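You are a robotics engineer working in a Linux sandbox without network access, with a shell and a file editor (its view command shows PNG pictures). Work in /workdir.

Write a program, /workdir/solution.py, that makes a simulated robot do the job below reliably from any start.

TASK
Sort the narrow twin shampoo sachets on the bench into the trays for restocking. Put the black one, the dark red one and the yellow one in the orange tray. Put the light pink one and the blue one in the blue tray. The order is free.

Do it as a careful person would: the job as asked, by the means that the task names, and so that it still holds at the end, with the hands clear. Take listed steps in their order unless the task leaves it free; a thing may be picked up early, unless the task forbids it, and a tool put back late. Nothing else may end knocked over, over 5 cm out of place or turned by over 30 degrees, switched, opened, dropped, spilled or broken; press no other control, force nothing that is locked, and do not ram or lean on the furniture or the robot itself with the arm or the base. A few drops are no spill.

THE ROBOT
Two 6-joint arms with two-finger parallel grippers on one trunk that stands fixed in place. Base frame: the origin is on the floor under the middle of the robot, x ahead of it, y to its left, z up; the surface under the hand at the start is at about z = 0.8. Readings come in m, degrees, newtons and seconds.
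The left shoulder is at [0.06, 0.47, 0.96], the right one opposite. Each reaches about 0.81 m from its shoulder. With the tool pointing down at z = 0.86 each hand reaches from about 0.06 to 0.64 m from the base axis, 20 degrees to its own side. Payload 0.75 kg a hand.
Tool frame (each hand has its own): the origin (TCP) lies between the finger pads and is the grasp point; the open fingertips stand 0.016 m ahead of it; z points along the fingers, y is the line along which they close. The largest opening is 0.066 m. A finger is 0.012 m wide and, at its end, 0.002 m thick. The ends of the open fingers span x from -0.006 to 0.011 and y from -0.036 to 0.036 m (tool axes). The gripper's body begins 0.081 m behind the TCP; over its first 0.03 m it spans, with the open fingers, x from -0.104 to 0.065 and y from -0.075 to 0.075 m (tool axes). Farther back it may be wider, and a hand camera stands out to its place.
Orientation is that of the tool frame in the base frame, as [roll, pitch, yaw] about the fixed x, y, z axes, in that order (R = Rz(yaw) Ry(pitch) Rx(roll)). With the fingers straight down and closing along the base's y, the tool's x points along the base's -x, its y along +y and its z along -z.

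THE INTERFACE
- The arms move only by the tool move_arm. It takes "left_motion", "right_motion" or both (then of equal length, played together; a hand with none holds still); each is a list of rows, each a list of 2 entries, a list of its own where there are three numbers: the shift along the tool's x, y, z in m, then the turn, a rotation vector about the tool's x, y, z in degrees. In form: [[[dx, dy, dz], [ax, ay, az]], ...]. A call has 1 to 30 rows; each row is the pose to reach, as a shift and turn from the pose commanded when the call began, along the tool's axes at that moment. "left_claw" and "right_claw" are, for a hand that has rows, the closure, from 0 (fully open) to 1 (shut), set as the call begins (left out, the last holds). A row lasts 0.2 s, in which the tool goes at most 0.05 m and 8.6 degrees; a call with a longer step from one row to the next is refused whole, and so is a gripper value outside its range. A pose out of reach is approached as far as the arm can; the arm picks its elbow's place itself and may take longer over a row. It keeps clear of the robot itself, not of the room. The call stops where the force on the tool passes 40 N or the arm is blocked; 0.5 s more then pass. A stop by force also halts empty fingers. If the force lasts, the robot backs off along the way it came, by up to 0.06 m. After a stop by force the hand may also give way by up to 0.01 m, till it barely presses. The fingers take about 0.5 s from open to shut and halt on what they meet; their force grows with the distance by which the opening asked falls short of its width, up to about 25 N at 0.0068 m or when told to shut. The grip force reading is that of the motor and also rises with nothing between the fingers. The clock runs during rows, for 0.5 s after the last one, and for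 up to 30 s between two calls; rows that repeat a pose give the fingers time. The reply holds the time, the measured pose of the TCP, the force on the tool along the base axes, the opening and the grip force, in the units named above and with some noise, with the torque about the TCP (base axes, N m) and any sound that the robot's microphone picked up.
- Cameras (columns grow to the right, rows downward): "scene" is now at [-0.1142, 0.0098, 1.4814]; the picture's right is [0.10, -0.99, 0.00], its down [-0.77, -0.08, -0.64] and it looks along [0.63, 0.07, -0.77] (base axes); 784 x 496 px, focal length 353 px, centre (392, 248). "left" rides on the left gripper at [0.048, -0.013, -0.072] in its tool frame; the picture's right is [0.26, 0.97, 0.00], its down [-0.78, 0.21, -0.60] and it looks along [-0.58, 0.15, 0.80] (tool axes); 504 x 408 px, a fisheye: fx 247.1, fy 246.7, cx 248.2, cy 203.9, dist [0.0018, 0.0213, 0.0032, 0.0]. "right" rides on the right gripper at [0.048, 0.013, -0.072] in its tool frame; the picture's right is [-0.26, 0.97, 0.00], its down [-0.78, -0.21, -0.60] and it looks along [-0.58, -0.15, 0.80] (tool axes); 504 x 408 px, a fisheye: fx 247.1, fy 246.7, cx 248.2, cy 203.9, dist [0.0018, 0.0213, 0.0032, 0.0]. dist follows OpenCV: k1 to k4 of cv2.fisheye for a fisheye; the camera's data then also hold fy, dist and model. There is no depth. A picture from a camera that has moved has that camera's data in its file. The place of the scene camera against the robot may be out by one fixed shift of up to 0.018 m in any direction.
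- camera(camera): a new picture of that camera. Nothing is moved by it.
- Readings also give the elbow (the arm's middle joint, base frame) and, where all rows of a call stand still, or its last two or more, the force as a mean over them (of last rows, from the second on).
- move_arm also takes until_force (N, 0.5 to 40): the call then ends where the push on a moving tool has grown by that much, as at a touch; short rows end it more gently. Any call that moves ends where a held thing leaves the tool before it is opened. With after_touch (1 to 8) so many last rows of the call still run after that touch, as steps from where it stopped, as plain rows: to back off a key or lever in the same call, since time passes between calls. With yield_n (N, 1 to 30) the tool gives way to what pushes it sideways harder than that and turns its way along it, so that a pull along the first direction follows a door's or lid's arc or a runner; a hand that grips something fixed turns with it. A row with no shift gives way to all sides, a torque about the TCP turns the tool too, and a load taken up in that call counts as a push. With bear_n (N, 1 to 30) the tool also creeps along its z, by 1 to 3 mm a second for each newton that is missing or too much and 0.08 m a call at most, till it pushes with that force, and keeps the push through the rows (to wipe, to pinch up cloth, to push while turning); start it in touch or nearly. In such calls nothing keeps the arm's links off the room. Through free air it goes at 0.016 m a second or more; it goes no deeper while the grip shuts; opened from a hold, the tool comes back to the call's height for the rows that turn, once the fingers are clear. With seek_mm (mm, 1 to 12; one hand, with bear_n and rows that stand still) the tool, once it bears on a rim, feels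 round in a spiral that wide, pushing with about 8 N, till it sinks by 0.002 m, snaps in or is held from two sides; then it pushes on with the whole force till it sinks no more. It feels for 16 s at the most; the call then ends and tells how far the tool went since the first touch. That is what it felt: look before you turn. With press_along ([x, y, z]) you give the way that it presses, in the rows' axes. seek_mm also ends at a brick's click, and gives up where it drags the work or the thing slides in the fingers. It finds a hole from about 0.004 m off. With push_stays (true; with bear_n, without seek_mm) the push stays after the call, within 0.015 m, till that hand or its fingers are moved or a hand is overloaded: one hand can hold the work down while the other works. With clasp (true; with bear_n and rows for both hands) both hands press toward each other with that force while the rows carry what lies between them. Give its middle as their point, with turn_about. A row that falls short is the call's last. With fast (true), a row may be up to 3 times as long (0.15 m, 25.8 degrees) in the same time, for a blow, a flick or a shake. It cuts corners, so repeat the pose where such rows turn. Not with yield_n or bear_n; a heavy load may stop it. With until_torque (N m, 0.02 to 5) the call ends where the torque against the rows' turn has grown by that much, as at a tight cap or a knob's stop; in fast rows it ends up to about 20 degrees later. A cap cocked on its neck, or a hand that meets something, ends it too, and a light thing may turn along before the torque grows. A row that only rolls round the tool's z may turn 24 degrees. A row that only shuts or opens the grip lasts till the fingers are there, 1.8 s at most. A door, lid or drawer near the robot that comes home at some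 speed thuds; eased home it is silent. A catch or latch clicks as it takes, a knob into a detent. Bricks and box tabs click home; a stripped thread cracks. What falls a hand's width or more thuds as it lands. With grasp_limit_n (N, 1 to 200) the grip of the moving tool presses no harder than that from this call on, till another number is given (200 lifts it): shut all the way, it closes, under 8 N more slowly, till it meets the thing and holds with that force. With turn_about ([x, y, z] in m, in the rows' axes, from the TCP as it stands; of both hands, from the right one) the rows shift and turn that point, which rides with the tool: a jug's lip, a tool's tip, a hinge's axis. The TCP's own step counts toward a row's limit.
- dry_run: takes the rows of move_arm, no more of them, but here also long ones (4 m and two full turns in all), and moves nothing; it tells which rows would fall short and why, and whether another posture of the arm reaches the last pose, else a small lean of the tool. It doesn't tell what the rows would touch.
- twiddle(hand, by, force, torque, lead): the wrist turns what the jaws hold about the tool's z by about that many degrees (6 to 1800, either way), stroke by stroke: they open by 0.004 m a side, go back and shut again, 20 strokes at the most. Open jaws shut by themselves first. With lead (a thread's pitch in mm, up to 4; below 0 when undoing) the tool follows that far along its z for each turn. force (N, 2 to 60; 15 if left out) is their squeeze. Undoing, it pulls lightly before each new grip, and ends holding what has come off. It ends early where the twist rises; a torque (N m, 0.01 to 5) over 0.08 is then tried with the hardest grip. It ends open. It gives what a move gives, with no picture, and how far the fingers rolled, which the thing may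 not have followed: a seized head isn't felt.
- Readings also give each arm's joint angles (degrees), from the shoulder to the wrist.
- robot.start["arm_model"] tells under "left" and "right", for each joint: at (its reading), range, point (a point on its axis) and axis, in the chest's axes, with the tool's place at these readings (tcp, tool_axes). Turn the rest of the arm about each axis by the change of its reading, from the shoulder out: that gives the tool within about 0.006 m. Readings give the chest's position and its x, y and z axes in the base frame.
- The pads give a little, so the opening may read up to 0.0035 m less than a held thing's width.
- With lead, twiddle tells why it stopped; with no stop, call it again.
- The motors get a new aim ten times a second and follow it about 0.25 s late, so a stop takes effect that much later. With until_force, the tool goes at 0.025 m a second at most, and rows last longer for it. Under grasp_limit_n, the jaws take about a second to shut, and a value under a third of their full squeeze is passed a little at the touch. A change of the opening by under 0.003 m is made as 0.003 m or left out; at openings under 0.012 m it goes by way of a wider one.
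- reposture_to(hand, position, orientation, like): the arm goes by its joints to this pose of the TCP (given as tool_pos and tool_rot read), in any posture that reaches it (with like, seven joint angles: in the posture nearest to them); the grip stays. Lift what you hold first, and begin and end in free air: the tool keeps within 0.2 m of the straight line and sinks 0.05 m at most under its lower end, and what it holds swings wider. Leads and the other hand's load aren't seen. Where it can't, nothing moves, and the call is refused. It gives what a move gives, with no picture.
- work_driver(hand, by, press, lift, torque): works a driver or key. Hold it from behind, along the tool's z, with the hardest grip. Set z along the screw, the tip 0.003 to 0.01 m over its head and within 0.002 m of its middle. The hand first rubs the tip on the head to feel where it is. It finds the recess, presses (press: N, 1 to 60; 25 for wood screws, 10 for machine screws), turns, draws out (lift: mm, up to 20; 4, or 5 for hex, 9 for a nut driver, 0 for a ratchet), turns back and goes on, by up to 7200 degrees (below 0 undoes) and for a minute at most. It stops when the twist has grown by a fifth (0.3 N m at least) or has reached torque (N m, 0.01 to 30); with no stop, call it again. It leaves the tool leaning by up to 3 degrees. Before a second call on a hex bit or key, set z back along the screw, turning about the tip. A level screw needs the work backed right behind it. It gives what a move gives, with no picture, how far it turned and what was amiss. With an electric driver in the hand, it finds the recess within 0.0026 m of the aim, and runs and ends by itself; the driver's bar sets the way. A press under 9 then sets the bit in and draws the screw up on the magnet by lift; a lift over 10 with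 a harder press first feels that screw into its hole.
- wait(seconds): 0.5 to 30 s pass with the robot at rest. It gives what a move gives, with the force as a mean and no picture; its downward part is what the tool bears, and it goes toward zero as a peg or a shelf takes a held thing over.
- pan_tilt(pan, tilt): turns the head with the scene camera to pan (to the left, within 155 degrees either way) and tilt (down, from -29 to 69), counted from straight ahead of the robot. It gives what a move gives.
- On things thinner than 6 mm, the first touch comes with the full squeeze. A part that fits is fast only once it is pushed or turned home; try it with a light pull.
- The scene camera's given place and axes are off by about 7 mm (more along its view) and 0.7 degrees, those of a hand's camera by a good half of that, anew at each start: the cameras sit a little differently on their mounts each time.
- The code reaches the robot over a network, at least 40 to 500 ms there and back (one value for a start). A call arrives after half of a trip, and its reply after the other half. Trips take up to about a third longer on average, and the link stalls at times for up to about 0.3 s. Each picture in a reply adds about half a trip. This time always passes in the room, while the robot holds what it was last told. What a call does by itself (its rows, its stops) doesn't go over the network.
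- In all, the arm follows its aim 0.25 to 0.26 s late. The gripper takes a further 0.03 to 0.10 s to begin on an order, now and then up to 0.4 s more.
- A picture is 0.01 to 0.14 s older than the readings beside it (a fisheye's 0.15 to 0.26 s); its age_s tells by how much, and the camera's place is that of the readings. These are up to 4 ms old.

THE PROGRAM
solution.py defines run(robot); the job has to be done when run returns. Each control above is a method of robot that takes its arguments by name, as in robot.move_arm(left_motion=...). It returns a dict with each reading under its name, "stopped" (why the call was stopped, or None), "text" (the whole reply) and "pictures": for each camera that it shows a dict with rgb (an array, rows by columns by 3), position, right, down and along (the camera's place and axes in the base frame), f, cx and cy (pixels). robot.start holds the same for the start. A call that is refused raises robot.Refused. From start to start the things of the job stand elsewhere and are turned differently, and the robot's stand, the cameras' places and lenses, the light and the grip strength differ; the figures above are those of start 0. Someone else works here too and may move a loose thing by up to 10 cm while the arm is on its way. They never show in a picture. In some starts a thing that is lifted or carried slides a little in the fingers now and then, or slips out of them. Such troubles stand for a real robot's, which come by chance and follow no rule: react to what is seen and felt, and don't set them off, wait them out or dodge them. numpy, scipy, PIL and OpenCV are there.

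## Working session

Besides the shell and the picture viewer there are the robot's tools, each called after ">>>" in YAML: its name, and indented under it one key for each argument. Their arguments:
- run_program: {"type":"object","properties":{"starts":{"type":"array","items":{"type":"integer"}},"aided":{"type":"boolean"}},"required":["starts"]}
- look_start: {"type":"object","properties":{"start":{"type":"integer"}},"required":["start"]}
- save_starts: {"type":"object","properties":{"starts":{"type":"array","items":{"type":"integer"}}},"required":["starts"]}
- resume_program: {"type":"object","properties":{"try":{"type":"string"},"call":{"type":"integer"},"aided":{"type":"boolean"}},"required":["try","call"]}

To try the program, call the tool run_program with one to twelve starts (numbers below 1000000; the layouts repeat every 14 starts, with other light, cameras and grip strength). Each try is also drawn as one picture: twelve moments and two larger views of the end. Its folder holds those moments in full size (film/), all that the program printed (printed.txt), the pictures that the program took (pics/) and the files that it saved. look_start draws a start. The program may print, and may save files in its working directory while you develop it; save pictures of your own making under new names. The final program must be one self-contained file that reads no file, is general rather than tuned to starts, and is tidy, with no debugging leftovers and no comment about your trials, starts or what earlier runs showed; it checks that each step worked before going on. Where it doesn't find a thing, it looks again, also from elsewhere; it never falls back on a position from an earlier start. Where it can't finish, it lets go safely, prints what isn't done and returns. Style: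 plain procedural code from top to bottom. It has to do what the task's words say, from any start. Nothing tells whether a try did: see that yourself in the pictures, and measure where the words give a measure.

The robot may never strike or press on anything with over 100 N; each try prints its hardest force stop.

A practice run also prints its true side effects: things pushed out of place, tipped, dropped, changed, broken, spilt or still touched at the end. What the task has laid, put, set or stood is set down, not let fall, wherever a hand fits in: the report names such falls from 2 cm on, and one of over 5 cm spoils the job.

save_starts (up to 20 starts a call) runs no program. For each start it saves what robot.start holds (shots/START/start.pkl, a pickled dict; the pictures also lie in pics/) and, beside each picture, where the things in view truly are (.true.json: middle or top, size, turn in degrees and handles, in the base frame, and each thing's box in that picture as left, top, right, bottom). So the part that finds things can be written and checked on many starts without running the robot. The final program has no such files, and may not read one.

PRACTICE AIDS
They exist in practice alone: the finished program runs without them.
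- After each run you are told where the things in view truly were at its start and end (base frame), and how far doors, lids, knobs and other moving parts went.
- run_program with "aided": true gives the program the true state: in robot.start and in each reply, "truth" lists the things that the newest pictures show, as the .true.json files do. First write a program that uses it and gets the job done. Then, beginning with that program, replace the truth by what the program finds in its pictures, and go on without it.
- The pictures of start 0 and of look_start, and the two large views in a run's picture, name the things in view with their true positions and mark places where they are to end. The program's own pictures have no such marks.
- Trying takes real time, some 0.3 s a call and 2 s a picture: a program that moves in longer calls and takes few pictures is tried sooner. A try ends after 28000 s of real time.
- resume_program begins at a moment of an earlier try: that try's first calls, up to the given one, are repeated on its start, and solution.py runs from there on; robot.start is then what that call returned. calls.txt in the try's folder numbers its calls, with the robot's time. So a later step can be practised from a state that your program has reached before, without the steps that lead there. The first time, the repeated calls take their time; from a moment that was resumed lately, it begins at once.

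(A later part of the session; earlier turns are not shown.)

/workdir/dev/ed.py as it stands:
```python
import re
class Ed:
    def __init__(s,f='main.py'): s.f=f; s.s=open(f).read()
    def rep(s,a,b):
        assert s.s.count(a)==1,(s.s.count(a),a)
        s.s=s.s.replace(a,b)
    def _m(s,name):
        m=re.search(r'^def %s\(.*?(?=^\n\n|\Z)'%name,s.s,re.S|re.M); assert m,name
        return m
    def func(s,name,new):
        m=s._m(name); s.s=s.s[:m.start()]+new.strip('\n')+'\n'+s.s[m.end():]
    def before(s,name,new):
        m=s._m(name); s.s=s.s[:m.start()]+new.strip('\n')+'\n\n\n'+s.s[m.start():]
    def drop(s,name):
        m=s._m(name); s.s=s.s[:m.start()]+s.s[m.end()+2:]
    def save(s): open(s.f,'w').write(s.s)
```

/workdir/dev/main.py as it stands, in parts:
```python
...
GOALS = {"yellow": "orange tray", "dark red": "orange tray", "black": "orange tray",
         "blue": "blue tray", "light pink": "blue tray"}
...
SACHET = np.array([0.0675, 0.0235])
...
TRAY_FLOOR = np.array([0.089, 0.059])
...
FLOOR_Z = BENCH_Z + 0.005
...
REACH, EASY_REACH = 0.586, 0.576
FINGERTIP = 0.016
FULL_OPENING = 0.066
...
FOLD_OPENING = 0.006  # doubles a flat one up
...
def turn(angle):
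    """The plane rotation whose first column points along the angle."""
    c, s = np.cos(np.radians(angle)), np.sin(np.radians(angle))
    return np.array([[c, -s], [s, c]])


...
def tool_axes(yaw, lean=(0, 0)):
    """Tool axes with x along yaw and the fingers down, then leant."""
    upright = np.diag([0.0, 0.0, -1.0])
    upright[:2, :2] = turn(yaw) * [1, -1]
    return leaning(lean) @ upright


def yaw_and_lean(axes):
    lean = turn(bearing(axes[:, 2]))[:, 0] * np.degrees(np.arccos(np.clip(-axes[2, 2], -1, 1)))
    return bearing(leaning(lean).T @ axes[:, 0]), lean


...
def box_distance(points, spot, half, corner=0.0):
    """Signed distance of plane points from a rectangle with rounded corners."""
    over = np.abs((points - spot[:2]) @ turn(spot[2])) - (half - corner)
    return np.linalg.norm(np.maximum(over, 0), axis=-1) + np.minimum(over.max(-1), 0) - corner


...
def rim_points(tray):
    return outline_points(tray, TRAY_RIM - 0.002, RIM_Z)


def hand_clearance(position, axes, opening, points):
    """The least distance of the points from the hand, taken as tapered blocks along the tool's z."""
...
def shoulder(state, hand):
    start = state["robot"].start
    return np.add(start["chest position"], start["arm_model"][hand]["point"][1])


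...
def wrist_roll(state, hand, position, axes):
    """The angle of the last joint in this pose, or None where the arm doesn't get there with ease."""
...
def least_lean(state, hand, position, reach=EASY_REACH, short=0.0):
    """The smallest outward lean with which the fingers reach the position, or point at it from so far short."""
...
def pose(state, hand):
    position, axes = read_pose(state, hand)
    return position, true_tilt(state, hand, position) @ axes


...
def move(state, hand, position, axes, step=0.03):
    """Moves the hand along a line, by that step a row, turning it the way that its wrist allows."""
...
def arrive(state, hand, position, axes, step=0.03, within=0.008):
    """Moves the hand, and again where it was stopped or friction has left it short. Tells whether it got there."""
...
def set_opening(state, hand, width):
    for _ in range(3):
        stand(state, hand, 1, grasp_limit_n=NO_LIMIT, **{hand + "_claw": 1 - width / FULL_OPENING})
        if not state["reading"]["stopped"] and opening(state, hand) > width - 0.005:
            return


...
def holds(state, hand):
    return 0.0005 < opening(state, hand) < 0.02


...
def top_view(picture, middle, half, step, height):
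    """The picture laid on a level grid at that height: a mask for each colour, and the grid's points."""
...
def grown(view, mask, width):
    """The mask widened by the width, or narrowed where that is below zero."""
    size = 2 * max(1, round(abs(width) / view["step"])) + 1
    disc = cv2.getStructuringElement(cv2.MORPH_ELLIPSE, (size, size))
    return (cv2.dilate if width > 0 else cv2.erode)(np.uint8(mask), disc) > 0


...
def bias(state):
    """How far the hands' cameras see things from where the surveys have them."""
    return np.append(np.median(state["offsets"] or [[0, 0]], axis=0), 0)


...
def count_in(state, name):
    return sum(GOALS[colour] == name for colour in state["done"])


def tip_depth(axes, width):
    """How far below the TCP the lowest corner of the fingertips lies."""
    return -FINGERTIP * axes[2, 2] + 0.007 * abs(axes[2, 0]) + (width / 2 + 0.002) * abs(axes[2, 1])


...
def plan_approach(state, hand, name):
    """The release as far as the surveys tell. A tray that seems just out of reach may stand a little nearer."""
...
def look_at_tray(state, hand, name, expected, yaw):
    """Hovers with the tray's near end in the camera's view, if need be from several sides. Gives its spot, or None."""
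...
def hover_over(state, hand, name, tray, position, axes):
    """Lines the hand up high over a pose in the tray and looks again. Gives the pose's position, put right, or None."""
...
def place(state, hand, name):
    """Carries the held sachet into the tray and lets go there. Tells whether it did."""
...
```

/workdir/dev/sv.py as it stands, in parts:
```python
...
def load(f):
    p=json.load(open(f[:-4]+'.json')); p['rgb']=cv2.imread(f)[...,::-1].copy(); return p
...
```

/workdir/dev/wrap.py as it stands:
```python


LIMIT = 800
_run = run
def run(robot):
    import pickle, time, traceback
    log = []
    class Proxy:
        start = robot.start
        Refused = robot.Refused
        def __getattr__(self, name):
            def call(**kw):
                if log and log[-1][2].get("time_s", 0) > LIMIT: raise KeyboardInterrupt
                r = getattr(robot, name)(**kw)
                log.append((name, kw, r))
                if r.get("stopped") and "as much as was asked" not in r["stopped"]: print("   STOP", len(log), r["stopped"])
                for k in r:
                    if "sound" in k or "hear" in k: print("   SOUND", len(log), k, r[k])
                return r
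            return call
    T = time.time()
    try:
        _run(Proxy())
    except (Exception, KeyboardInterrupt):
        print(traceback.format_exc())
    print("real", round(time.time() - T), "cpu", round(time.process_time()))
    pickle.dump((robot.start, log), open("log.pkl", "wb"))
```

```bash
cd /workdir/dev; cat > e70.py <<'EOF'
from ed import Ed
e=Ed()
e.func('area_in_tray','''
def lying_in_tray(picture, tray, looks):
    """The points in the tray that have one of these looks, and how much of a sachet each stands for."""
    view = top_view(picture, tray, 0.14, 0.002, FLOOR_Z + 0.01)
    inside = box_distance(view["points"], tray, TRAY_FLOOR) < 0.005
    coloured = grown(view, grown(view, np.any([view[look] for look in looks], axis=0), -0.002), 0.002)
    return view["points"][coloured & inside], view["step"] ** 2 / (4 * SACHET.prod())
''')
e.before('tip_depth','''
def tray_axes(state, hand, name, tray):
    """Unit vectors along the tray and across it, away from the wall that its first sachet goes to."""
    lengthwise, side = turn(tray[2]).T
    away = state["free side"].get(name, tray[:2] - shoulder(state, hand)[:2])
    return lengthwise, side * np.copysign(1, side @ away)
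''')
e.rep('''    lengthwise, side = turn(tray[2]).T
    count = count_in(state, name)
    toward_first = shoulder(state, state["first hand"][name] if count else hand)[:2] - tray[:2]
    side = side * np.copysign(1, side @ toward_first) * (-1 if count else 1)
''','''    count = count_in(state, name)
    lengthwise, side = tray_axes(state, hand, name, tray)
    side = side if count else -side
''')
e.before('plan_handover','''
def plan_sweep(state, hand, tray, start, end):
    """The axes with which the shut fingertips best get from one point of the tray's floor to another, or None."""
    rim = rim_points(tray)
    backward = (start - end) / np.linalg.norm(start - end)
    plans = []
    for flip, extra_lean in product((0, 180), (0, 6, 12, 18)):
        lean = least_lean(state, hand, np.append(start, SWEEP_Z), EASY_REACH, FINGERTIP) + extra_lean * backward
        axes = tool_axes(tray[2] + flip, lean)
        positions = [np.append(point, SWEEP_Z) - FINGERTIP * axes[:, 2] for point in (start, end)]
        roll = wrist_roll(state, hand, positions[0], axes)
        room = min(hand_clearance(position, axes, 0, rim) for position in positions)
        if roll is not None and room > 0.002:
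            plans.append((0.03 * abs(roll) + 0.1 * extra_lean - 1000 * min(room, 0.012), axes))
    return min(plans, key=lambda plan: plan[0])[1] if plans else None
''')
e.rep('''LANE = 0.028''','''SWEEP_Z = FLOOR_Z + 0.006  # fingertips at this height catch a sachet and miss the floor
LANE = 0.028''')
e.func('shows_in_tray','''
def look_into_tray(state, hand, name):
    """Opens the empty hand and looks with it into the tray. Gives the tray's spot, or None."""
    plan = plan_approach(state, hand, name)
    if plan is None:
        return None
    set_opening(state, hand, FULL_OPENING)
    return look_at_tray(state, hand, name, state["trays"][name] + bias(state), yaw_and_lean(plan[2])[0])


def sweep(state, hand, name, tray, start, end):
    """Draws the shut fingertips from one point to another, just off the tray's floor. Tells whether it did."""
    axes = plan_sweep(state, hand, tray, start, end)
    print("  sweep", start.round(3), end.round(3), None if axes is None else np.round(yaw_and_lean(axes)[1]))
    if axes is None:
        return False
    position = np.append(start - FINGERTIP * axes[:2, 2], SWEEP_Z + tip_depth(axes, 0))
    position = hover_over(state, hand, name, tray, position, axes)
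    if position is None:
        return False
    set_opening(state, hand, FOLD_OPENING)
    above, above_axes = pose(state, hand)
    stroke = np.append(end - start, 0)
    move(state, hand, position + [0, 0, 0.03], axes, 0.01)
    arrive(state, hand, position, axes, 0.008, 0.003)
    steps = int(np.linalg.norm(stroke) / 0.012) + 1
    for part in np.arange(1, steps + 1) / steps:
        move(state, hand, position + part * stroke, axes, 0.006)
    arrive(state, hand, position + 0.9 * stroke + [0, 0, 0.03], axes, 0.01)
    arrive(state, hand, above + stroke, above_axes)
    return True


def make_room(state, hand, name, tray, looks):
    """Pushes the tray's first sachet to its wall, as far as it lies in the way of the next two."""
    for _ in range(2):
        lengthwise, side = tray_axes(state, hand, name, tray)
        points, weight = lying_in_tray(state["picture"], tray, looks)
        along, across = ((points - tray[:2]) @ np.column_stack([lengthwise, side])).T
        stray = across > 0
        print("  stray", round(stray.sum() * weight, 2), "of", round(len(points) * weight, 2))
        if stray.sum() * weight < 0.08:
            return
        middle = np.clip(np.median(along[stray]), -0.045, 0.045)
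        beyond = min(across[np.abs(along - middle) < 0.015].max(initial=0) + 0.01, TRAY_FLOOR[1] - 0.012)
        start, end = (tray[:2] + middle * lengthwise + offset * side for offset in (beyond, -0.008))
        if not sweep(state, hand, name, tray, start, end):
            return
        tray = look_into_tray(state, hand, name)
        if tray is None:
            return
''')
e.func('deliver','''
def deliver(state, hand, colour):
    """Takes the held sachet to its tray, and notes whether it was let go and is seen there."""
    name = GOALS[colour]
    let_go = place(state, hand, name)
    if holds(state, hand):
        return
    looks = [colour, "back"] if let_go else [colour]
    tray = look_into_tray(state, hand, name)
    points, weight = ([], 0) if tray is None else lying_in_tray(state["picture"], tray, looks)
    seen = len(points) * weight > 0.2
    print("  in tray", round(len(points) * weight, 2))
    if let_go or seen:
        state["done"][colour] = seen
        state["free side"][name] = tray_axes(state, hand, name, state["trays"][name])[1]
    if seen and count_in(state, name) == 1 and list(GOALS.values()).count(name) > 2:
        make_room(state, hand, name, tray, looks)
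''')
e.rep('''             "first hand": {}}  # the hand that laid the first sachet in each tray''','''             "free side": {}}  # for each tray, the way from its first sachet to the other wall''')
e.save()
EOF
PYTHONPATH=. python e70.py
cat > firsts.py <<'EOF'

# only the first sachet of each tray, swept in both
_deliver = deliver
def deliver(state, hand, colour):
    name = GOALS[colour]
    _deliver(state, hand, colour)
    if name == "blue tray" and state["done"].get(colour):
        make_room(state, hand, name, look_into_tray(state, hand, name), [colour, "back"])
    if len({GOALS[c] for c in state["done"]}) == 2: raise KeyboardInterrupt
_plan_job = plan_job
def plan_job(state, colour, releases):
    return None if count_in(state, GOALS[colour]) else _plan_job(state, colour, releases)
EOF
cat main.py firsts.py wrap.py > ../solution.py; python -c "import ast;ast.parse(open('/workdir/solution.py').read())"
```

```text
(no output)
```

>>> run_program:
  starts: [32,34,36,41,56,64]
  aided: true

```text
start 32: the program ran to its end; ended at 149 s after 107 calls; force stops 1, the hardest at 40 N; side effects: none; picture: runs/028_start32/film.png
truly, at the start (base frame, m): shampoo twin sachet middle [0.437, -0.152, 0.808], turned 174.0 degrees; softener tray middle [0.656, -0.197, 0.83], turned 48.0 degrees; shampoo twin sachet middle [0.388, 0.229, 0.809], turned 16.0 degrees; orange powder tray middle [0.587, 0.044, 0.83], turned -161.0 degrees; shampoo twin sachet middle [0.31, -0.249, 0.808], turned 47.0 degrees; shampoo twin sachet middle [0.267, -0.034, 0.809], turned 101.0 degrees; shampoo twin sachet middle [0.513, 0.249, 0.808], turned -98.0 degrees
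truly, at the end (base frame, m): shampoo twin sachet middle [0.437, -0.152, 0.808], turned 174.0 degrees; softener tray middle [0.656, -0.197, 0.83], turned 48.0 degrees; shampoo twin sachet middle [0.388, 0.229, 0.809], turned 16.0 degrees; orange powder tray middle [0.587, 0.044, 0.83], turned -161.0 degrees; shampoo twin sachet middle [0.633, -0.187, 0.809]; shampoo twin sachet middle [0.267, -0.034, 0.809], turned 101.0 degrees; shampoo twin sachet middle [0.582, 0.044, 0.809]; left bench drawer middle [0.407, 0.163, 0.664], slid to 0.0 (shut 0.0, open 0.33); kitchen scale tare button middle [0.514, -0.49, 0.819], slid to -0.0 (shut 0.0, open 0.002); purple powder tray middle [0.915, 0.157, 0.83], turned -90.0 degrees
truly, parts that move: kitchen scale tare button slides from 0 (shut) to 2 (open) mm: -0 at the start, -0 to -0 on the way, -0 at the end; spray bottle trigger turns from 0 (shut) to 20 (open) degrees: -0 at the start, -0 to -0 on the way, -0 at the end; left bench drawer slides from 0 (shut) to 330 (open) mm: 0 at the start, 0 to 0 on the way, 0 at the end
survey 0 {'orange tray': [0.601, 0.033, 18.19], 'blue tray': [0.664, -0.209, 226.94], 'yellow': [0.526, 0.241, 172.892], 'dark red': [0.403, 0.222, 104.746], 'black': [0.268, -0.042, 10.426], 'blue': [0.444, -0.161, 82.347], 'light pink': [0.311, -0.253, 136.671]} {}
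('light pink', 'right', None) 8.1
    tilt [ 0.9  0.5 -0.6 -0.  -0.1 -0.1] 0.97
  light pink: at the touch z 0.8170, off 0.0020 0.0081, tilt [ 1.  -0.3] 
  light pink: at the touch z 0.8173, off 0.0006 0.0082, tilt [ 1.  -0.3] 
  light pink: at the touch z 0.8170, off 0.0007 0.0060, tilt [ 1.  -0.3] 
    pinch 0.0052 [-0.0009 -0.0007 -0.0001] 0.0055 1.2
  tray [ 0.6541 -0.1955 51.8891]
  close [ 0.6566 -0.2001 52.1719]
  release 15.8 [ 0.6299 -0.1995  0.8442] [-0.0028 -0.0011 -0.0001] [14.  7.] 2.7
   STOP 63 stopped in row 1 (right hand): the force on the tool passed its limit at 40 N (the readings are from after the stop); the commanded pose is now the measured one
  in tray 0.71
  stray 0.06 of 0.71
survey 0 {'orange tray': [0.601, 0.033, 18.117], 'blue tray': [0.664, -0.209, 46.826], 'yellow': [0.525, 0.241, 172.93], 'dark red': [0.403, 0.222, 104.421], 'black': [0.268, -0.042, 10.55], 'blue': [0.444, -0.161, 82.401]} {}
('yellow', 'left', None) 98.6
    tilt [-3.8 -4.8  6.7 -0.1  0.2 -1. ] 0.98
  yellow: at the touch z 0.8162, off 0.0014 -0.0010, tilt [-1.4 -6. ] 
    pinch 0.0052 [0.001 0.    0.   ] 0.0057 2.7
  tray [ 0.5798  0.0281 16.4534]
  close [ 0.5784  0.0327 16.603 ]
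  release 24.2 [0.5631 0.0527 0.857 ] [ 0.001  -0.0002  0.0028] [ 16. -13.] 5.7
  in tray 0.76
  stray 0.35 of 0.76
  sweep [ 0.563 -0.01 ] [0.552 0.028] None
Traceback (most recent call last):
  File "solution.py", line 1143, in run
    _run(Proxy())
    ~~~~^^^^^^^^^
  File "solution.py", line 1099, in run
    sort_sachets(state)
    ~~~~~~~~~~~~^^^^^^^
  File "solution.py", line 1080, in sort_sachets
    deliver(state, hand, colour)
    ~~~~~~~^^^^^^^^^^^^^^^^^^^^^
  File "solution.py", line 1117, in deliver
    if len({GOALS[c] for c in state["done"]}) == 2: raise KeyboardInterrupt
                                                    ^^^^^^^^^^^^^^^^^^^^^^^
KeyboardInterrupt

real 284 cpu 21

start 34: the program ran to its end; ended at 160 s after 85 calls; force stops 0; side effects: none; picture: runs/028_start34/film.png
truly, at the start (base frame, m): shampoo twin sachet middle [0.289, -0.119, 0.808], turned 53.0 degrees; softener tray middle [0.66, -0.076, 0.83], turned 14.0 degrees; shampoo twin sachet middle [0.286, 0.233, 0.809], turned -152.0 degrees; orange powder tray middle [0.618, 0.123, 0.83], turned 176.0 degrees; shampoo twin sachet middle [0.393, -0.307, 0.808], turned 63.0 degrees; shampoo twin sachet middle [0.411, 0.105, 0.809], turned 22.0 degrees; shampoo twin sachet middle [0.465, 0.357, 0.808], turned 103.0 degrees
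truly, at the end (base frame, m): shampoo twin sachet middle [0.289, -0.119, 0.808], turned 53.0 degrees; softener tray middle [0.661, -0.084, 0.83], turned 16.0 degrees; shampoo twin sachet middle [0.286, 0.233, 0.809], turned -152.0 degrees; orange powder tray middle [0.618, 0.123, 0.83], turned 176.0 degrees; shampoo twin sachet middle [0.664, -0.092, 0.809]; shampoo twin sachet middle [0.411, 0.105, 0.809], turned 22.0 degrees; shampoo twin sachet middle [0.61, 0.153, 0.811]; kitchen scale middle [0.6, -0.335, 0.809], turned -90.0 degrees; green powder tray middle [0.915, 0.039, 0.83], turned -90.0 degrees; spray bottle trigger middle [0.93, -0.324, 1.025], turned to -0.0 degrees (shut 0.0, open 20.0); spray bottle middle [0.93, -0.36, 0.935], turned -90.0 degrees; split sachet middle [0.755, -0.48, 0.807], turned -98.0 degrees; split sachet middle [0.575, -0.505, 0.807], turned -86.0 degrees
truly, parts that move: kitchen scale tare button slides from 0 (shut) to 2 (open) mm: -0 at the start, -0 to -0 on the way, -0 at the end; right bench drawer slides from 0 (shut) to 330 (open) mm: 0 at the start, 0 to 0 on the way, 0 at the end; spray bottle trigger turns from 0 (shut) to 20 (open) degrees: -0 at the start, -0 to -0 on the way, -0 at the end
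survey 0 {'orange tray': [0.639, 0.137, 175.403], 'blue tray': [0.682, -0.066, 13.708], 'yellow': [0.478, 0.378, 13.803], 'dark red': [0.298, 0.254, 117.472], 'black': [0.424, 0.124, 112.702], 'blue': [0.292, -0.104, 143.092], 'light pink': [0.394, -0.297, 152.889]} {}
('yellow', 'left', None) 9.4
    tilt [ 0.7 -3.2  2.2 -0.3  0.1 -0.5] 0.98
  yellow: at the touch z 0.8160, off 0.0043 -0.0019, tilt [ 1.6 -2.9] 
    pinch 0.0066 [-0.0019  0.0014  0.    ] 0.0057 1.6
  tray [6.145000e-01 1.221000e-01 1.772693e+02]
  close [6.121000e-01 1.207000e-01 1.764203e+02]
  release 17.0 [0.6007 0.1429 0.8446] [0.0023 0.0003 0.0023] [14. -8.] 4.5
  in tray 0.69
  stray 0.04 of 0.69
survey 0 {'orange tray': [0.64, 0.137, 175.218], 'blue tray': [0.682, -0.066, 13.668], 'dark red': [0.298, 0.254, 117.657], 'black': [0.423, 0.124, 112.115], 'blue': [0.292, -0.104, 143.066], 'light pink': [0.394, -0.297, 152.813]} {}
('light pink', 'right', None) 78.5
    tilt [ 1.6 -1.3 -1.7 -0.1 -0.1 -0.4] 0.98
  light pink: at the touch z 0.8164, off 0.0034 0.0030, tilt [ 0.8 -1.9] 
    pinch 0.0049 [-0.0011 -0.0002  0.    ] 0.0065 2.5
  tray [ 0.6697 -0.0788 12.5975]
  close [ 0.6629 -0.0775 13.6037]
  release 22.5 [ 0.6467 -0.0946  0.834 ] [-0.0062 -0.0045 -0.0024] [31. 13.] 16.2
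  in tray 0.8
  stray 0.26 of 0.55
  sweep [ 0.679 -0.033] [ 0.694 -0.086] None
Traceback (most recent call last):
  File "solution.py", line 1143, in run
    _run(Proxy())
    ~~~~^^^^^^^^^
  File "solution.py", line 1099, in run
    sort_sachets(state)
    ~~~~~~~~~~~~^^^^^^^
  File "solution.py", line 1080, in sort_sachets
    deliver(state, hand, colour)
    ~~~~~~~^^^^^^^^^^^^^^^^^^^^^
  File "solution.py", line 1117, in deliver
    if len({GOALS[c] for c in state["done"]}) == 2: raise KeyboardInterrupt
                                                    ^^^^^^^^^^^^^^^^^^^^^^^
KeyboardInterrupt

real 322 cpu 20

start 36: the program ran to its end; ended at 122 s after 86 calls; force stops 0; side effects: none; picture: runs/028_start36/film.png
truly, at the start (base frame, m): shampoo twin sachet middle [0.395, -0.091, 0.808], turned 90.0 degrees; softener tray middle [0.627, -0.177, 0.83], turned -177.0 degrees; shampoo twin sachet middle [0.288, 0.203, 0.809], turned -90.0 degrees; orange powder tray middle [0.591, 0.058, 0.83], turned -83.0 degrees; shampoo twin sachet middle [0.33, -0.21, 0.808], turned -62.0 degrees; shampoo twin sachet middle [0.351, 0.008, 0.809], turned -101.0 degrees; shampoo twin sachet middle [0.527, 0.389, 0.808], turned -171.0 degrees; middle bench drawer middle [0.407, -0.28, 0.664], slid to -0.0 (shut 0.0, open 0.33); kitchen scale tare button middle [0.514, -0.44, 0.819], slid to -0.0 (shut 0.0, open 0.002); kitchen scale middle [0.6, -0.385, 0.809], turned -90.0 degrees; left bench drawer middle [0.407, 0.213, 0.664], slid to 0.0 (shut 0.0, open 0.33)
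truly, at the end (base frame, m): shampoo twin sachet middle [0.613, -0.208, 0.81]; softener tray middle [0.627, -0.177, 0.83], turned -177.0 degrees; shampoo twin sachet middle [0.562, 0.056, 0.81]; orange powder tray middle [0.587, 0.059, 0.83], turned -82.0 degrees; shampoo twin sachet middle [0.33, -0.21, 0.808], turned -62.0 degrees; shampoo twin sachet middle [0.351, 0.008, 0.809], turned -101.0 degrees; shampoo twin sachet middle [0.527, 0.389, 0.808], turned -171.0 degrees; left bench drawer middle [0.407, 0.213, 0.664], slid to 0.0 (shut 0.0, open 0.33); purple powder tray middle [0.915, 0.207, 0.83], turned -90.0 degrees; green powder tray middle [0.915, -0.011, 0.83], turned -90.0 degrees; kitchen scale tare button middle [0.514, -0.44, 0.819], slid to -0.0 (shut 0.0, open 0.002)
truly, parts that move: middle bench drawer slides from 0 (shut) to 330 (open) mm: -0 at the start, -0 to -0 on the way, -0 at the end; kitchen scale tare button slides from 0 (shut) to 2 (open) mm: -0 at the start, -0 to -0 on the way, -0 at the end; left bench drawer slides from 0 (shut) to 330 (open) mm: 0 at the start, 0 to 0 on the way, 0 at the end; spray bottle trigger turns from 0 (shut) to 20 (open) degrees: -0 at the start, -0 to -0 on the way, -0 at the end
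survey 0 {'orange tray': [0.613, 0.069, 97.102], 'blue tray': [0.649, -0.173, 2.332], 'yellow': [0.546, 0.406, 100.65], 'dark red': [0.293, 0.218, 0.227], 'black': [0.357, 0.018, 170.311], 'blue': [0.402, -0.084, 0.369], 'light pink': [0.338, -0.206, 27.082]} {}
('blue', 'right', None) 8.3
    tilt [ 2.2 -1.8 -4.9 -0.3  0.2  0. ] 0.88
  blue: at the touch z 0.8189, off 0.0022 0.0022, tilt [-0.3 -2.8] 
    pinch 0.0038 [-0.0022 -0.0006 -0.0004] 0.0058 1.9
  tray [ 0.6257 -0.1843  2.1718]
  close [ 0.619  -0.1828  1.9926]
  release 9.5 [ 0.611  -0.2039  0.8329] [-0.0002 -0.0002 -0.0005] [8. 4.] 6.7
  in tray 0.84
  stray 0.05 of 0.83
survey 0 {'orange tray': [0.613, 0.069, 97.005], 'blue tray': [0.65, -0.173, 2.505], 'yellow': [0.546, 0.406, 100.668], 'dark red': [0.293, 0.218, 0.283], 'black': [0.357, 0.018, 170.265], 'light pink': [0.337, -0.205, 27.11]} {}
('dark red', 'left', None) 71.1
    tilt [-3.7  0.9  6.   0.1  0.1 -0.4] 0.98
  dark red: at the touch z 0.8160, off 0.0046 -0.0019, tilt [-3.  -2.3] 
    pinch 0.0067 [-0.0015  0.002  -0.0002] 0.0058 0.3
  tray [5.87800e-01 5.29000e-02 9.69253e+01]
  close [5.8790e-01 5.5000e-02 9.7799e+01]
  release 20.0 [0.5651 0.0562 0.8508] [-0.0038  0.0013 -0.0002] [ 14. -11.] 16.5
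  in tray 0.76
  stray 0.03 of 0.76
Traceback (most recent call last):
  File "solution.py", line 1143, in run
    _run(Proxy())
    ~~~~^^^^^^^^^
  File "solution.py", line 1099, in run
    sort_sachets(state)
    ~~~~~~~~~~~~^^^^^^^
  File "solution.py", line 1080, in sort_sachets
    deliver(state, hand, colour)
    ~~~~~~~^^^^^^^^^^^^^^^^^^^^^
  File "solution.py", line 1117, in deliver
    if len({GOALS[c] for c in state["done"]}) == 2: raise KeyboardInterrupt
                                                    ^^^^^^^^^^^^^^^^^^^^^^^
KeyboardInterrupt

real 271 cpu 19

start 41: the program ran to its end; ended at 173 s after 114 calls; force stops 0; side effects: none; picture: runs/028_start41/film.png
truly, at the start (base frame, m): shampoo twin sachet middle [0.39, -0.101, 0.808], turned -87.0 degrees; softener tray middle [0.594, -0.107, 0.83], turned 162.0 degrees; shampoo twin sachet middle [0.261, 0.225, 0.809], turned -6.0 degrees; orange powder tray middle [0.667, 0.218, 0.83], turned -163.0 degrees; shampoo twin sachet middle [0.247, -0.192, 0.808], turned 152.0 degrees; shampoo twin sachet middle [0.371, 0.047, 0.809], turned 74.0 degrees; shampoo twin sachet middle [0.543, 0.417, 0.808], turned 67.0 degrees
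truly, at the end (base frame, m): shampoo twin sachet middle [0.578, -0.122, 0.809]; softener tray middle [0.594, -0.107, 0.83], turned 162.0 degrees; shampoo twin sachet middle [0.261, 0.225, 0.809], turned -6.0 degrees; orange powder tray middle [0.657, 0.267, 0.83], turned -170.0 degrees; shampoo twin sachet middle [0.247, -0.192, 0.808], turned 152.0 degrees; shampoo twin sachet middle [0.371, 0.047, 0.809], turned 74.0 degrees; shampoo twin sachet middle [0.643, 0.28, 0.81]; kitchen scale middle [0.6, -0.335, 0.809], turned -90.0 degrees; kitchen scale tare button middle [0.514, -0.39, 0.819], slid to -0.0 (shut 0.0, open 0.002); split sachet middle [0.575, -0.505, 0.807], turned -86.0 degrees
truly, parts that move: kitchen scale tare button slides from 0 (shut) to 2 (open) mm: -0 at the start, -0 to -0 on the way, -0 at the end; spray bottle trigger turns from 0 (shut) to 20 (open) degrees: -0 at the start, -0 to -0 on the way, -0 at the end
survey 0 {'orange tray': [0.686, 0.229, 16.873], 'blue tray': [0.613, -0.096, 162.742], 'yellow': [0.554, 0.427, 159.554], 'dark red': [0.276, 0.229, 83.515], 'black': [0.382, 0.057, 164.973], 'blue': [0.402, -0.091, 3.282], 'light pink': [0.265, -0.186, 65.816]} {}
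('yellow', 'left', None) 8.8
    tilt [ 1.6  1.  -1.6  0.1  0.1  0. ] 0.98
  yellow: at the touch z 0.8164, off 0.0058 0.0037, tilt [1.5 1.2] 
    pinch 0.0059 [-0.0023 -0.0007  0.0002] 0.0059 2.4
  tray [ 0.6636  0.2252 19.9951]
  close [ 0.6653  0.2205 20.0978]
  release 19.0 [0.646  0.237  0.8451] [-0.0019 -0.0003  0.0035] [14. -6.] 3.6
  in tray 0.77
  stray 0.24 of 0.77
  sweep [0.637 0.184] [0.624 0.22 ] [18. -9.]
  close [ 0.6621  0.2205 19.6333]
  stray 0.14 of 0.76
  sweep [0.628 0.219] [0.62  0.246] [13. -6.]
  close [ 0.658   0.2452 16.663 ]
survey 0 {'orange tray': [0.676, 0.277, 10.901], 'blue tray': [0.613, -0.096, 162.736], 'dark red': [0.276, 0.229, 83.441], 'black': [0.382, 0.057, 165.041], 'blue': [0.402, -0.091, 3.033], 'light pink': [0.265, -0.186, 66.04]} {}
('blue', 'right', None) 120.0
    tilt [ 0.8 -0.5 -0.3  0.  -0.1 -0.1] 0.96
  blue: at the touch z 0.8167, off 0.0021 0.0005, tilt [ 0.2 -0.9] 
    pinch 0.0045 [-0.0001 -0.0003  0.0001] 0.0061 0.5
  tray [ 5.94300e-01 -1.05600e-01  1.64282e+02]
  close [ 5.913000e-01 -1.068000e-01  1.641769e+02]
  release 16.4 [ 0.573  -0.1244  0.8445] [ 0.0008 -0.     -0.0012] [10.  7.] 18.2
  in tray 0.82
  stray 0.05 of 0.83
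Traceback (most recent call last):
  File "solution.py", line 1143, in run
    _run(Proxy())
    ~~~~^^^^^^^^^
  File "solution.py", line 1099, in run
    sort_sachets(state)
    ~~~~~~~~~~~~^^^^^^^
  File "solution.py", line 1080, in sort_sachets
    deliver(state, hand, colour)
    ~~~~~~~^^^^^^^^^^^^^^^^^^^^^
  File "solution.py", line 1117, in deliver
    if len({GOALS[c] for c in state["done"]}) == 2: raise KeyboardInterrupt
                                                    ^^^^^^^^^^^^^^^^^^^^^^^
KeyboardInterrupt

real 344 cpu 19

start 56: the program ran to its end; ended at 180 s after 115 calls; force stops 0; side effects: none; picture: runs/028_start56/film.png
truly, at the start (base frame, m): shampoo twin sachet middle [0.281, -0.04, 0.808], turned 95.0 degrees; softener tray middle [0.579, -0.046, 0.83], turned 3.0 degrees; shampoo twin sachet middle [0.325, 0.374, 0.809], turned 107.0 degrees; orange powder tray middle [0.605, 0.175, 0.83], turned 97.0 degrees; shampoo twin sachet middle [0.263, -0.227, 0.808], turned 80.0 degrees; shampoo twin sachet middle [0.346, 0.211, 0.809], turned 93.0 degrees; shampoo twin sachet middle [0.546, 0.472, 0.808], turned -23.0 degrees; kitchen scale tare button middle [0.514, -0.34, 0.819], slid to -0.0 (shut 0.0, open 0.002)
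truly, at the end (base frame, m): shampoo twin sachet middle [0.561, -0.114, 0.809]; softener tray middle [0.577, -0.079, 0.83], turned 8.0 degrees; shampoo twin sachet middle [0.325, 0.374, 0.809], turned 107.0 degrees; orange powder tray middle [0.605, 0.175, 0.83], turned 97.0 degrees; shampoo twin sachet middle [0.263, -0.227, 0.808], turned 80.0 degrees; shampoo twin sachet middle [0.599, 0.2, 0.816]; shampoo twin sachet middle [0.546, 0.472, 0.808], turned -23.0 degrees; kitchen scale middle [0.6, -0.285, 0.809], turned -90.0 degrees; kitchen scale tare button middle [0.514, -0.34, 0.819], slid to -0.0 (shut 0.0, open 0.002); split sachet middle [0.575, -0.455, 0.807], turned -86.0 degrees
truly, parts that move: kitchen scale tare button slides from 0 (shut) to 2 (open) mm: -0 at the start, -0 to -0 on the way, -0 at the end; middle bench drawer slides from 0 (shut) to 330 (open) mm: -0 at the start, -0 to -0 on the way, -0 at the end; left bench drawer slides from 0 (shut) to 330 (open) mm: 0 at the start, 0 to 0 on the way, 0 at the end; spray bottle trigger turns from 0 (shut) to 20 (open) degrees: -0 at the start, -0 to -0 on the way, -0 at the end
survey 0 {'orange tray': [0.637, 0.176, 96.718], 'blue tray': [0.609, -0.054, 2.497], 'yellow': [0.572, 0.478, 66.382], 'dark red': [0.336, 0.381, 17.555], 'black': [0.357, 0.214, 4.161], 'blue': [0.289, -0.045, 4.275], 'light pink': [0.267, -0.237, 169.275]} {}
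('black', 'left', None) 8.4
    tilt [ 3.6  1.5 -4.2  0.3 -0.5  0.8] 0.96
  black: at the touch z 0.8186, off 0.0039 -0.0004, tilt [1.5 3.6] 
    pinch 0.0049 [-0.0012  0.0013 -0.0004] 0.0065 2.4
  tray [ 0.604   0.18   97.7529]
  close [ 0.6048  0.1808 98.7042]
  release 9.1 [0.5825 0.19   0.8327] [ 0.0017 -0.0007  0.0024] [ 4. -2.] 14.8
  in tray 0.16
survey 0 {'orange tray': [0.637, 0.176, 96.615], 'blue tray': [0.609, -0.054, 2.482], 'yellow': [0.572, 0.478, 66.572], 'dark red': [0.336, 0.381, 17.631], 'blue': [0.289, -0.045, 4.31], 'light pink': [0.268, -0.238, 169.473]} {}
('blue', 'right', None) 72.0
    tilt [ 1.9  1.2 -4.1  0.1 -0.1  0. ] 0.96
  blue: at the touch z 0.8194, off 0.0018 0.0038, tilt [ 1.9 -1.2] 
    pinch 0.0041 [-0.0032  0.0016  0.0013] 0.0065 2.5
  tray [ 0.5815 -0.0543  2.0458]
  close [ 0.5813 -0.0505  3.1458]
  release 21.0 [ 0.5647 -0.0734  0.8506] [-0.0016 -0.0022 -0.0016] [15. 12.] 14.3
  in tray 0.81
  stray 0.09 of 0.81
  sweep [ 0.533 -0.047] [ 0.534 -0.065] [14. 12.]
  close [ 0.5788 -0.0523  2.0412]
  stray 0.09 of 0.83
  sweep [ 0.531 -0.061] [ 0.533 -0.079] [12. 10.]
  close [ 0.5768 -0.0651  5.112 ]
Traceback (most recent call last):
  File "solution.py", line 1143, in run
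    _run(Proxy())
    ~~~~^^^^^^^^^
  File "solution.py", line 1099, in run
    sort_sachets(state)
    ~~~~~~~~~~~~^^^^^^^
  File "solution.py", line 1080, in sort_sachets
    deliver(state, hand, colour)
    ~~~~~~~^^^^^^^^^^^^^^^^^^^^^
  File "solution.py", line 1117, in deliver
    if len({GOALS[c] for c in state["done"]}) == 2: raise KeyboardInterrupt
                                                    ^^^^^^^^^^^^^^^^^^^^^^^
KeyboardInterrupt

real 341 cpu 20

start 64: the program ran to its end; ended at 152 s after 113 calls; force stops 0; side effects: tray softener was pushed out of place; picture: runs/028_start64/film.png
truly, at the start (base frame, m): shampoo twin sachet middle [0.395, -0.091, 0.808], turned 90.0 degrees; softener tray middle [0.627, -0.177, 0.83], turned -177.0 degrees; shampoo twin sachet middle [0.288, 0.203, 0.809], turned -90.0 degrees; orange powder tray middle [0.591, 0.058, 0.83], turned -83.0 degrees; shampoo twin sachet middle [0.33, -0.21, 0.808], turned -62.0 degrees; shampoo twin sachet middle [0.351, 0.008, 0.809], turned -101.0 degrees; shampoo twin sachet middle [0.527, 0.389, 0.808], turned -171.0 degrees; left bench drawer middle [0.407, 0.213, 0.664], slid to 0.0 (shut 0.0, open 0.33)
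truly, at the end (base frame, m): shampoo twin sachet middle [0.625, -0.244, 0.808]; softener tray middle [0.632, -0.229, 0.83], turned -178.0 degrees; shampoo twin sachet middle [0.571, 0.065, 0.809]; orange powder tray middle [0.591, 0.058, 0.83], turned -83.0 degrees; shampoo twin sachet middle [0.33, -0.21, 0.808], turned -62.0 degrees; shampoo twin sachet middle [0.351, 0.008, 0.809], turned -101.0 degrees; shampoo twin sachet middle [0.527, 0.389, 0.808], turned -171.0 degrees; left bench drawer middle [0.407, 0.213, 0.664], slid to 0.0 (shut 0.0, open 0.33); purple powder tray middle [0.915, 0.207, 0.83], turned -90.0 degrees; green powder tray middle [0.915, -0.011, 0.83], turned -90.0 degrees; kitchen scale tare button middle [0.514, -0.44, 0.819], slid to -0.0 (shut 0.0, open 0.002)
truly, parts that move: left bench drawer slides from 0 (shut) to 330 (open) mm: 0 at the start, 0 to 0 on the way, 0 at the end; kitchen scale tare button slides from 0 (shut) to 2 (open) mm: -0 at the start, -0 to -0 on the way, -0 at the end; middle bench drawer slides from 0 (shut) to 330 (open) mm: -0 at the start, -0 to -0 on the way, -0 at the end; spray bottle trigger turns from 0 (shut) to 20 (open) degrees: -0 at the start, -0 to -0 on the way, -0 at the end
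survey 0 {'orange tray': [0.602, 0.053, 97.33], 'blue tray': [0.639, -0.184, 3.935], 'yellow': [0.535, 0.382, 98.803], 'dark red': [0.291, 0.199, 0.786], 'black': [0.356, 0.003, 170.347], 'blue': [0.399, -0.097, 0.735], 'light pink': [0.337, -0.218, 27.424]} {}
('blue', 'right', None) 7.8
    tilt [ 2.4 -0.6 -3.3 -0.2 -0.  -0.3] 0.95
  blue: at the touch z 0.8176, off 0.0026 -0.0004, tilt [ 1.  -2.2] 
    pinch 0.004 [-0.0003 -0.0006  0.    ] 0.0056 0.0
  tray [ 0.6282 -0.1814  2.5634]
  close [ 0.626  -0.1813  2.7203]
  release 11.8 [ 0.6137 -0.2028  0.8384] [ 0.001  -0.0015 -0.0008] [10.  5.] 6.0
  in tray 0.73
  stray 0.33 of 0.73
  sweep [ 0.624 -0.152] [ 0.626 -0.19 ] [18. 10.]
  close [ 0.6307 -0.1816  2.0642]
  stray 0.24 of 0.72
  sweep [ 0.627 -0.183] [ 0.63  -0.216] [16.  8.]
  close [ 0.632  -0.2072  3.827 ]
survey 0 {'orange tray': [0.602, 0.054, 97.384], 'blue tray': [0.644, -0.235, 1.88], 'yellow': [0.534, 0.383, 99.164], 'dark red': [0.29, 0.199, 0.914], 'black': [0.355, 0.003, 170.372], 'light pink': [0.337, -0.217, 27.619]} {}
('dark red', 'left', None) 103.0
    tilt [-3.5  0.9  4.9 -0.   0.2 -0.3] 0.97
  dark red: at the touch z 0.8164, off 0.0057 -0.0017, tilt [-2.9 -2.2] 
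    pinch 0.005 [-0.0011  0.0018 -0.0001] 0.0056 1.7
  tray [5.91100e-01 5.41000e-02 9.72296e+01]
  close [5.90100e-01 5.91000e-02 9.78246e+01]
  release 20.4 [0.5669 0.064  0.8506] [-0.0012  0.0016  0.0003] [ 13. -11.] 5.4
  in tray 0.8
  stray 0.01 of 0.8
Traceback (most recent call last):
  File "solution.py", line 1143, in run
    _run(Proxy())
    ~~~~^^^^^^^^^
  File "solution.py", line 1099, in run
    sort_sachets(state)
    ~~~~~~~~~~~~^^^^^^^
  File "solution.py", line 1080, in sort_sachets
    deliver(state, hand, colour)
    ~~~~~~~^^^^^^^^^^^^^^^^^^^^^
  File "solution.py", line 1117, in deliver
    if len({GOALS[c] for c in state["done"]}) == 2: raise KeyboardInterrupt
                                                    ^^^^^^^^^^^^^^^^^^^^^^^
KeyboardInterrupt

real 308 cpu 19
```

```bash
cd /workdir/dev; cp final_v10.py ../solution.py; grep -h "stray\|sweep\|in tray\|STOP\|Error" ../runs/028_*/printed.txt
```

```text
   STOP 63 stopped in row 1 (right hand): the force on the tool passed its limit at 40 N (the readings are from after the stop); the commanded pose is now the measured one
  in tray 0.71
  stray 0.06 of 0.71
  in tray 0.76
  stray 0.35 of 0.76
  sweep [ 0.563 -0.01 ] [0.552 0.028] None
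  in tray 0.69
  stray 0.04 of 0.69
  in tray 0.8
  stray 0.26 of 0.55
  sweep [ 0.679 -0.033] [ 0.694 -0.086] None
  in tray 0.84
  stray 0.05 of 0.83
  in tray 0.76
  stray 0.03 of 0.76
  in tray 0.77
  stray 0.24 of 0.77
  sweep [0.637 0.184] [0.624 0.22 ] [18. -9.]
  stray 0.14 of 0.76
  sweep [0.628 0.219] [0.62  0.246] [13. -6.]
  in tray 0.82
  stray 0.05 of 0.83
  in tray 0.16
  in tray 0.81
  stray 0.09 of 0.81
  sweep [ 0.533 -0.047] [ 0.534 -0.065] [14. 12.]
  stray 0.09 of 0.83
  sweep [ 0.531 -0.061] [ 0.533 -0.079] [12. 10.]
  in tray 0.73
  stray 0.33 of 0.73
  sweep [ 0.624 -0.152] [ 0.626 -0.19 ] [18. 10.]
  stray 0.24 of 0.72
  sweep [ 0.627 -0.183] [ 0.63  -0.216] [16.  8.]
  in tray 0.8
  stray 0.01 of 0.8
```

```bash
cd /workdir/dev; cat > t66.py <<'EOF'
import sys,pickle,glob,numpy as np
from scipy.spatial.transform import Rotation as R
np.set_printoptions(precision=0,suppress=True,linewidth=200)
def loc(T,P):
    a=np.radians(T['yaw']); P=np.atleast_2d(P); d=P[:,:2]-T['centre'][:2]
    return 1000*np.column_stack([d@[np.cos(a),np.sin(a)],d@[-np.sin(a),np.cos(a)],P[:,2]-.8])
for f in sorted(glob.glob(f'/workdir/runs/{sys.argv[1]}*/log.pkl')):
    st,L=pickle.load(open(f,'rb')); print(f.split('/')[-2]); T0=None
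    for i,(n,kw,r) in enumerate(L):
        if n!='move_arm': continue
        h='left' if 'left_motion' in kw else 'right'
        p=np.array(r[h+'_tool_pos']); A=R.from_euler('xyz',r[h+'_tool_rot'],degrees=True).as_matrix()
        tr=[x for x in r['truth'] if 'tray' in x['name'] and np.hypot(*(x['centre'][:2]-p[:2]))<0.09]
        if not tr or not 0.004<r[h+'_opening']<0.01 or p[2]>0.9: T0=None; continue
        T=tr[0]; T0=T0 or T
        S=[x for x in r['truth'] if x['name'].startswith('sham') and 'corners' in x and np.hypot(*np.subtract(x['centre'],T['centre'])[:2])<0.1]
        print(' ',i+1,'tip',loc(T,p+0.016*A[:,2])[0],'F',np.array(r[h+'_wrist_force']),'tray moved',loc(T0,T['centre'])[0,:2],'sachet',[(loc(T,x['centre'])[0],np.sort(loc(T,x['corners'])[:,1]),round(1000*(x['top_z']-.8))) for x in S].__repr__().replace('array',''))
EOF
python t66.py 028
```

```text
028_start32
028_start34
028_start36
028_start41
  46 tip [38. 27. 43.] F [-29.  16.  -1.] tray moved [0. 0.] sachet [(([12., -9., 10.]), ([-45., -20.,   2.,  26.]), 19)]
  47 tip [36. 30. 18.] F [ 3. -2.  6.] tray moved [0. 0.] sachet [(([12., -9., 10.]), ([-45., -20.,   2.,  26.]), 19)]
  48 tip [39. 28. 12.] F [-7.  4.  3.] tray moved [0. 0.] sachet [(([12., -9., 10.]), ([-45., -20.,   2.,  26.]), 19)]
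  49 tip [42. 25.  5.] F [ 28. -16.   3.] tray moved [ 1. -3.] sachet [(([ 13., -10.,   9.]), ([-42., -25.,   6.,  23.]), 19)]
  50 tip [42. 25.  5.] F [ 27. -14.  -1.] tray moved [  0. -17.] sachet [(([ 13., -10.,   9.]), ([-43., -24.,   5.,  23.]), 19)]
  51 tip [42. 24.  5.] F [ 29. -12.  -4.] tray moved [ -2. -24.] sachet [(([ 13., -10.,   9.]), ([-43., -25.,   5.,  23.]), 19)]
  52 tip [41. 16. 10.] F [ 27. -13.  -4.] tray moved [ -2. -24.] sachet [(([ 11., -14.,  10.]), ([-42., -34.,   6.,  13.]), 19)]
  53 tip [44. 16. 37.] F [-4.  2. -9.] tray moved [ -2. -24.] sachet [(([ 11., -14.,  10.]), ([-42., -34.,   6.,  14.]), 19)]
  64 tip [40. 15. 43.] F [-31.  13.  -2.] tray moved [0. 0.] sachet [(([ 11., -14.,  10.]), ([-42., -34.,   6.,  14.]), 19)]
  65 tip [37. 20. 19.] F [2. 0. 5.] tray moved [0. 0.] sachet [(([ 11., -14.,  10.]), ([-42., -34.,   6.,  14.]), 19)]
  66 tip [39. 19. 11.] F [ 9. -3.  5.] tray moved [0. 0.] sachet [(([ 11., -14.,  10.]), ([-42., -34.,   6.,  14.]), 19)]
  67 tip [42. 16.  5.] F [ 21. -11.   2.] tray moved [ 0. -3.] sachet [(([ 12., -15.,   9.]), ([-40., -38.,   8.,  11.]), 19)]
  68 tip [42. 15.  5.] F [ 23. -11.  -0.] tray moved [  0. -17.] sachet [(([ 11., -15.,   9.]), ([-41., -37.,   8.,  10.]), 19)]
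  69 tip [42. 15.  5.] F [ 29. -13.  -3.] tray moved [ -1. -25.] sachet [(([ 12., -15.,   9.]), ([-40., -37.,   8.,  11.]), 19)]
  70 tip [42. 15. 35.] F [ -4.   2. -10.] tray moved [ -1. -25.] sachet [(([ 12., -15.,  10.]), ([-40., -37.,   7.,  10.]), 19)]
  71 tip [40. 20. 43.] F [-3.  2. -8.] tray moved [ -1. -25.] sachet [(([ 12., -15.,  10.]), ([-40., -37.,   7.,  10.]), 19)]
028_start56
  88 tip [-46.   5.  45.] F [-19. -17.  -0.] tray moved [0. 0.] sachet [(([-22., -33.,   9.]), ([-57., -54.,  -9.,  -6.]), 14)]
  89 tip [-45.   7.  17.] F [5. 6. 5.] tray moved [0. 0.] sachet [(([-22., -33.,   9.]), ([-57., -54.,  -9.,  -6.]), 14)]
  90 tip [-47.   4.   9.] F [-1.  0.  3.] tray moved [0. 0.] sachet [(([-22., -33.,   9.]), ([-57., -54.,  -9.,  -6.]), 14)]
  91 tip [-47.   4.  11.] F [-25. -21.  -0.] tray moved [0. 0.] sachet [(([-22., -33.,   9.]), ([-57., -54.,  -9.,  -6.]), 14)]
  92 tip [-47.  -0.   7.] F [22. 21.  4.] tray moved [-0. -1.] sachet [(([-22., -33.,   9.]), ([-57., -54.,  -8.,  -6.]), 14)]
  93 tip [-47.  -2.   7.] F [23. 20.  0.] tray moved [ -2. -12.] sachet [(([-21., -33.,   9.]), ([-58., -55.,  -9.,  -7.]), 14)]
  94 tip [-48.  -3.  29.] F [-1. -2. -9.] tray moved [ -2. -14.] sachet [(([-21., -32.,   9.]), ([-57., -55.,  -9.,  -6.]), 14)]
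  95 tip [-45.   4.  43.] F [-3. -3. -9.] tray moved [ -2. -14.] sachet [(([-21., -32.,   9.]), ([-57., -55.,  -9.,  -6.]), 14)]
  105 tip [-49.   4.  45.] F [-25. -21.  -3.] tray moved [0. 0.] sachet [(([-21., -32.,   9.]), ([-57., -55.,  -9.,  -6.]), 14)]
  106 tip [-45.   8.  17.] F [6. 5. 6.] tray moved [0. 0.] sachet [(([-21., -32.,   9.]), ([-57., -55.,  -9.,  -6.]), 14)]
  107 tip [-46.   7.  12.] F [ 0. -1.  2.] tray moved [0. 0.] sachet [(([-21., -32.,   9.]), ([-57., -55.,  -9.,  -6.]), 14)]
  108 tip [-48.   5.   7.] F [22. 20.  5.] tray moved [-1. -4.] sachet [(([-21., -32.,   9.]), ([-57., -53.,  -9.,  -5.]), 14)]
  109 tip [-48.   4.   7.] F [21. 20.  3.] tray moved [ -1. -15.] sachet [(([-21., -33.,   9.]), ([-58., -54., -10.,  -6.]), 14)]
  110 tip [-47.   2.  24.] F [-4. -3. -9.] tray moved [ -3. -19.] sachet [(([-21., -32.,   9.]), ([-58., -53., -10.,  -5.]), 14)]
  111 tip [-43.   8.  43.] F [-4. -4. -8.] tray moved [ -3. -19.] sachet [(([-21., -32.,   9.]), ([-58., -53., -10.,  -5.]), 14)]
028_start64
  47 tip [  1. -23.  45.] F [-25. -13.   0.] tray moved [0. 0.] sachet [(([7., 4., 8.]), ([-31.,  -6.,   9.,  34.]), 14)]
  48 tip [ -1. -24.  18.] F [5. 1. 5.] tray moved [0. 0.] sachet [(([7., 4., 8.]), ([-31.,  -6.,   9.,  34.]), 14)]
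  49 tip [  2. -24.  10.] F [7. 4. 6.] tray moved [0. 0.] sachet [(([7., 4., 8.]), ([-31.,  -6.,   9.,  34.]), 14)]
  50 tip [  3. -25.  12.] F [-23. -13.   1.] tray moved [0. 0.] sachet [(([7., 4., 8.]), ([-31.,  -6.,   9.,  34.]), 14)]
  51 tip [  4. -23.   7.] F [22. 13.  3.] tray moved [0. 0.] sachet [(([7., 4., 8.]), ([-31.,  -6.,   9.,  34.]), 14)]
  52 tip [  4. -23.   7.] F [24. 14.  0.] tray moved [-1. 18.] sachet [(([7., 4., 8.]), ([-31.,  -6.,   9.,  34.]), 14)]
  53 tip [  4. -22.   7.] F [25. 13. -3.] tray moved [-1. 26.] sachet [(([7., 4., 8.]), ([-32.,  -6.,   8.,  34.]), 14)]
  54 tip [  3. -13.   9.] F [26. 13. -4.] tray moved [-1. 27.] sachet [(([ 7., 10.,  9.]), ([-24.,  -2.,  16.,  38.]), 14)]
  55 tip [  4. -14.  39.] F [-1. -2. -9.] tray moved [-1. 27.] sachet [(([ 7., 10.,  8.]), ([-24.,  -2.,  16.,  38.]), 14)]
  64 tip [ -1. -22.  42.] F [-28. -13.  -2.] tray moved [0. 0.] sachet [(([ 7., 10.,  8.]), ([-24.,  -2.,  16.,  38.]), 14)]
  65 tip [ -1. -22.  17.] F [7. 2. 6.] tray moved [0. 0.] sachet [(([ 7., 10.,  8.]), ([-24.,  -2.,  16.,  38.]), 14)]
  66 tip [  0. -21.  13.] F [7. 3. 4.] tray moved [0. 0.] sachet [(([ 7., 10.,  8.]), ([-24.,  -2.,  16.,  38.]), 14)]
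  67 tip [  4. -19.   6.] F [23. 13.  4.] tray moved [0. 0.] sachet [(([ 7., 10.,  8.]), ([-24.,  -2.,  16.,  38.]), 14)]
  68 tip [  4. -19.   7.] F [19. 11.  0.] tray moved [-3. 20.] sachet [(([ 7., 10.,  8.]), ([-23.,  -3.,  17.,  38.]), 14)]
  69 tip [  6. -12.   7.] F [24. 12. -2.] tray moved [-2. 25.] sachet [(([ 7., 12.,  9.]), ([-22.,   0.,  18.,  42.]), 14)]
  70 tip [  4. -11.  34.] F [ 2.  1. -8.] tray moved [-1. 25.] sachet [(([ 8., 15.,  8.]), ([-20.,   4.,  20.,  45.]), 14)]
  71 tip [  3. -17.  43.] F [ 5.  1. -6.] tray moved [-1. 25.] sachet [(([ 8., 15.,  8.]), ([-20.,   4.,  20.,  45.]), 14)]
```

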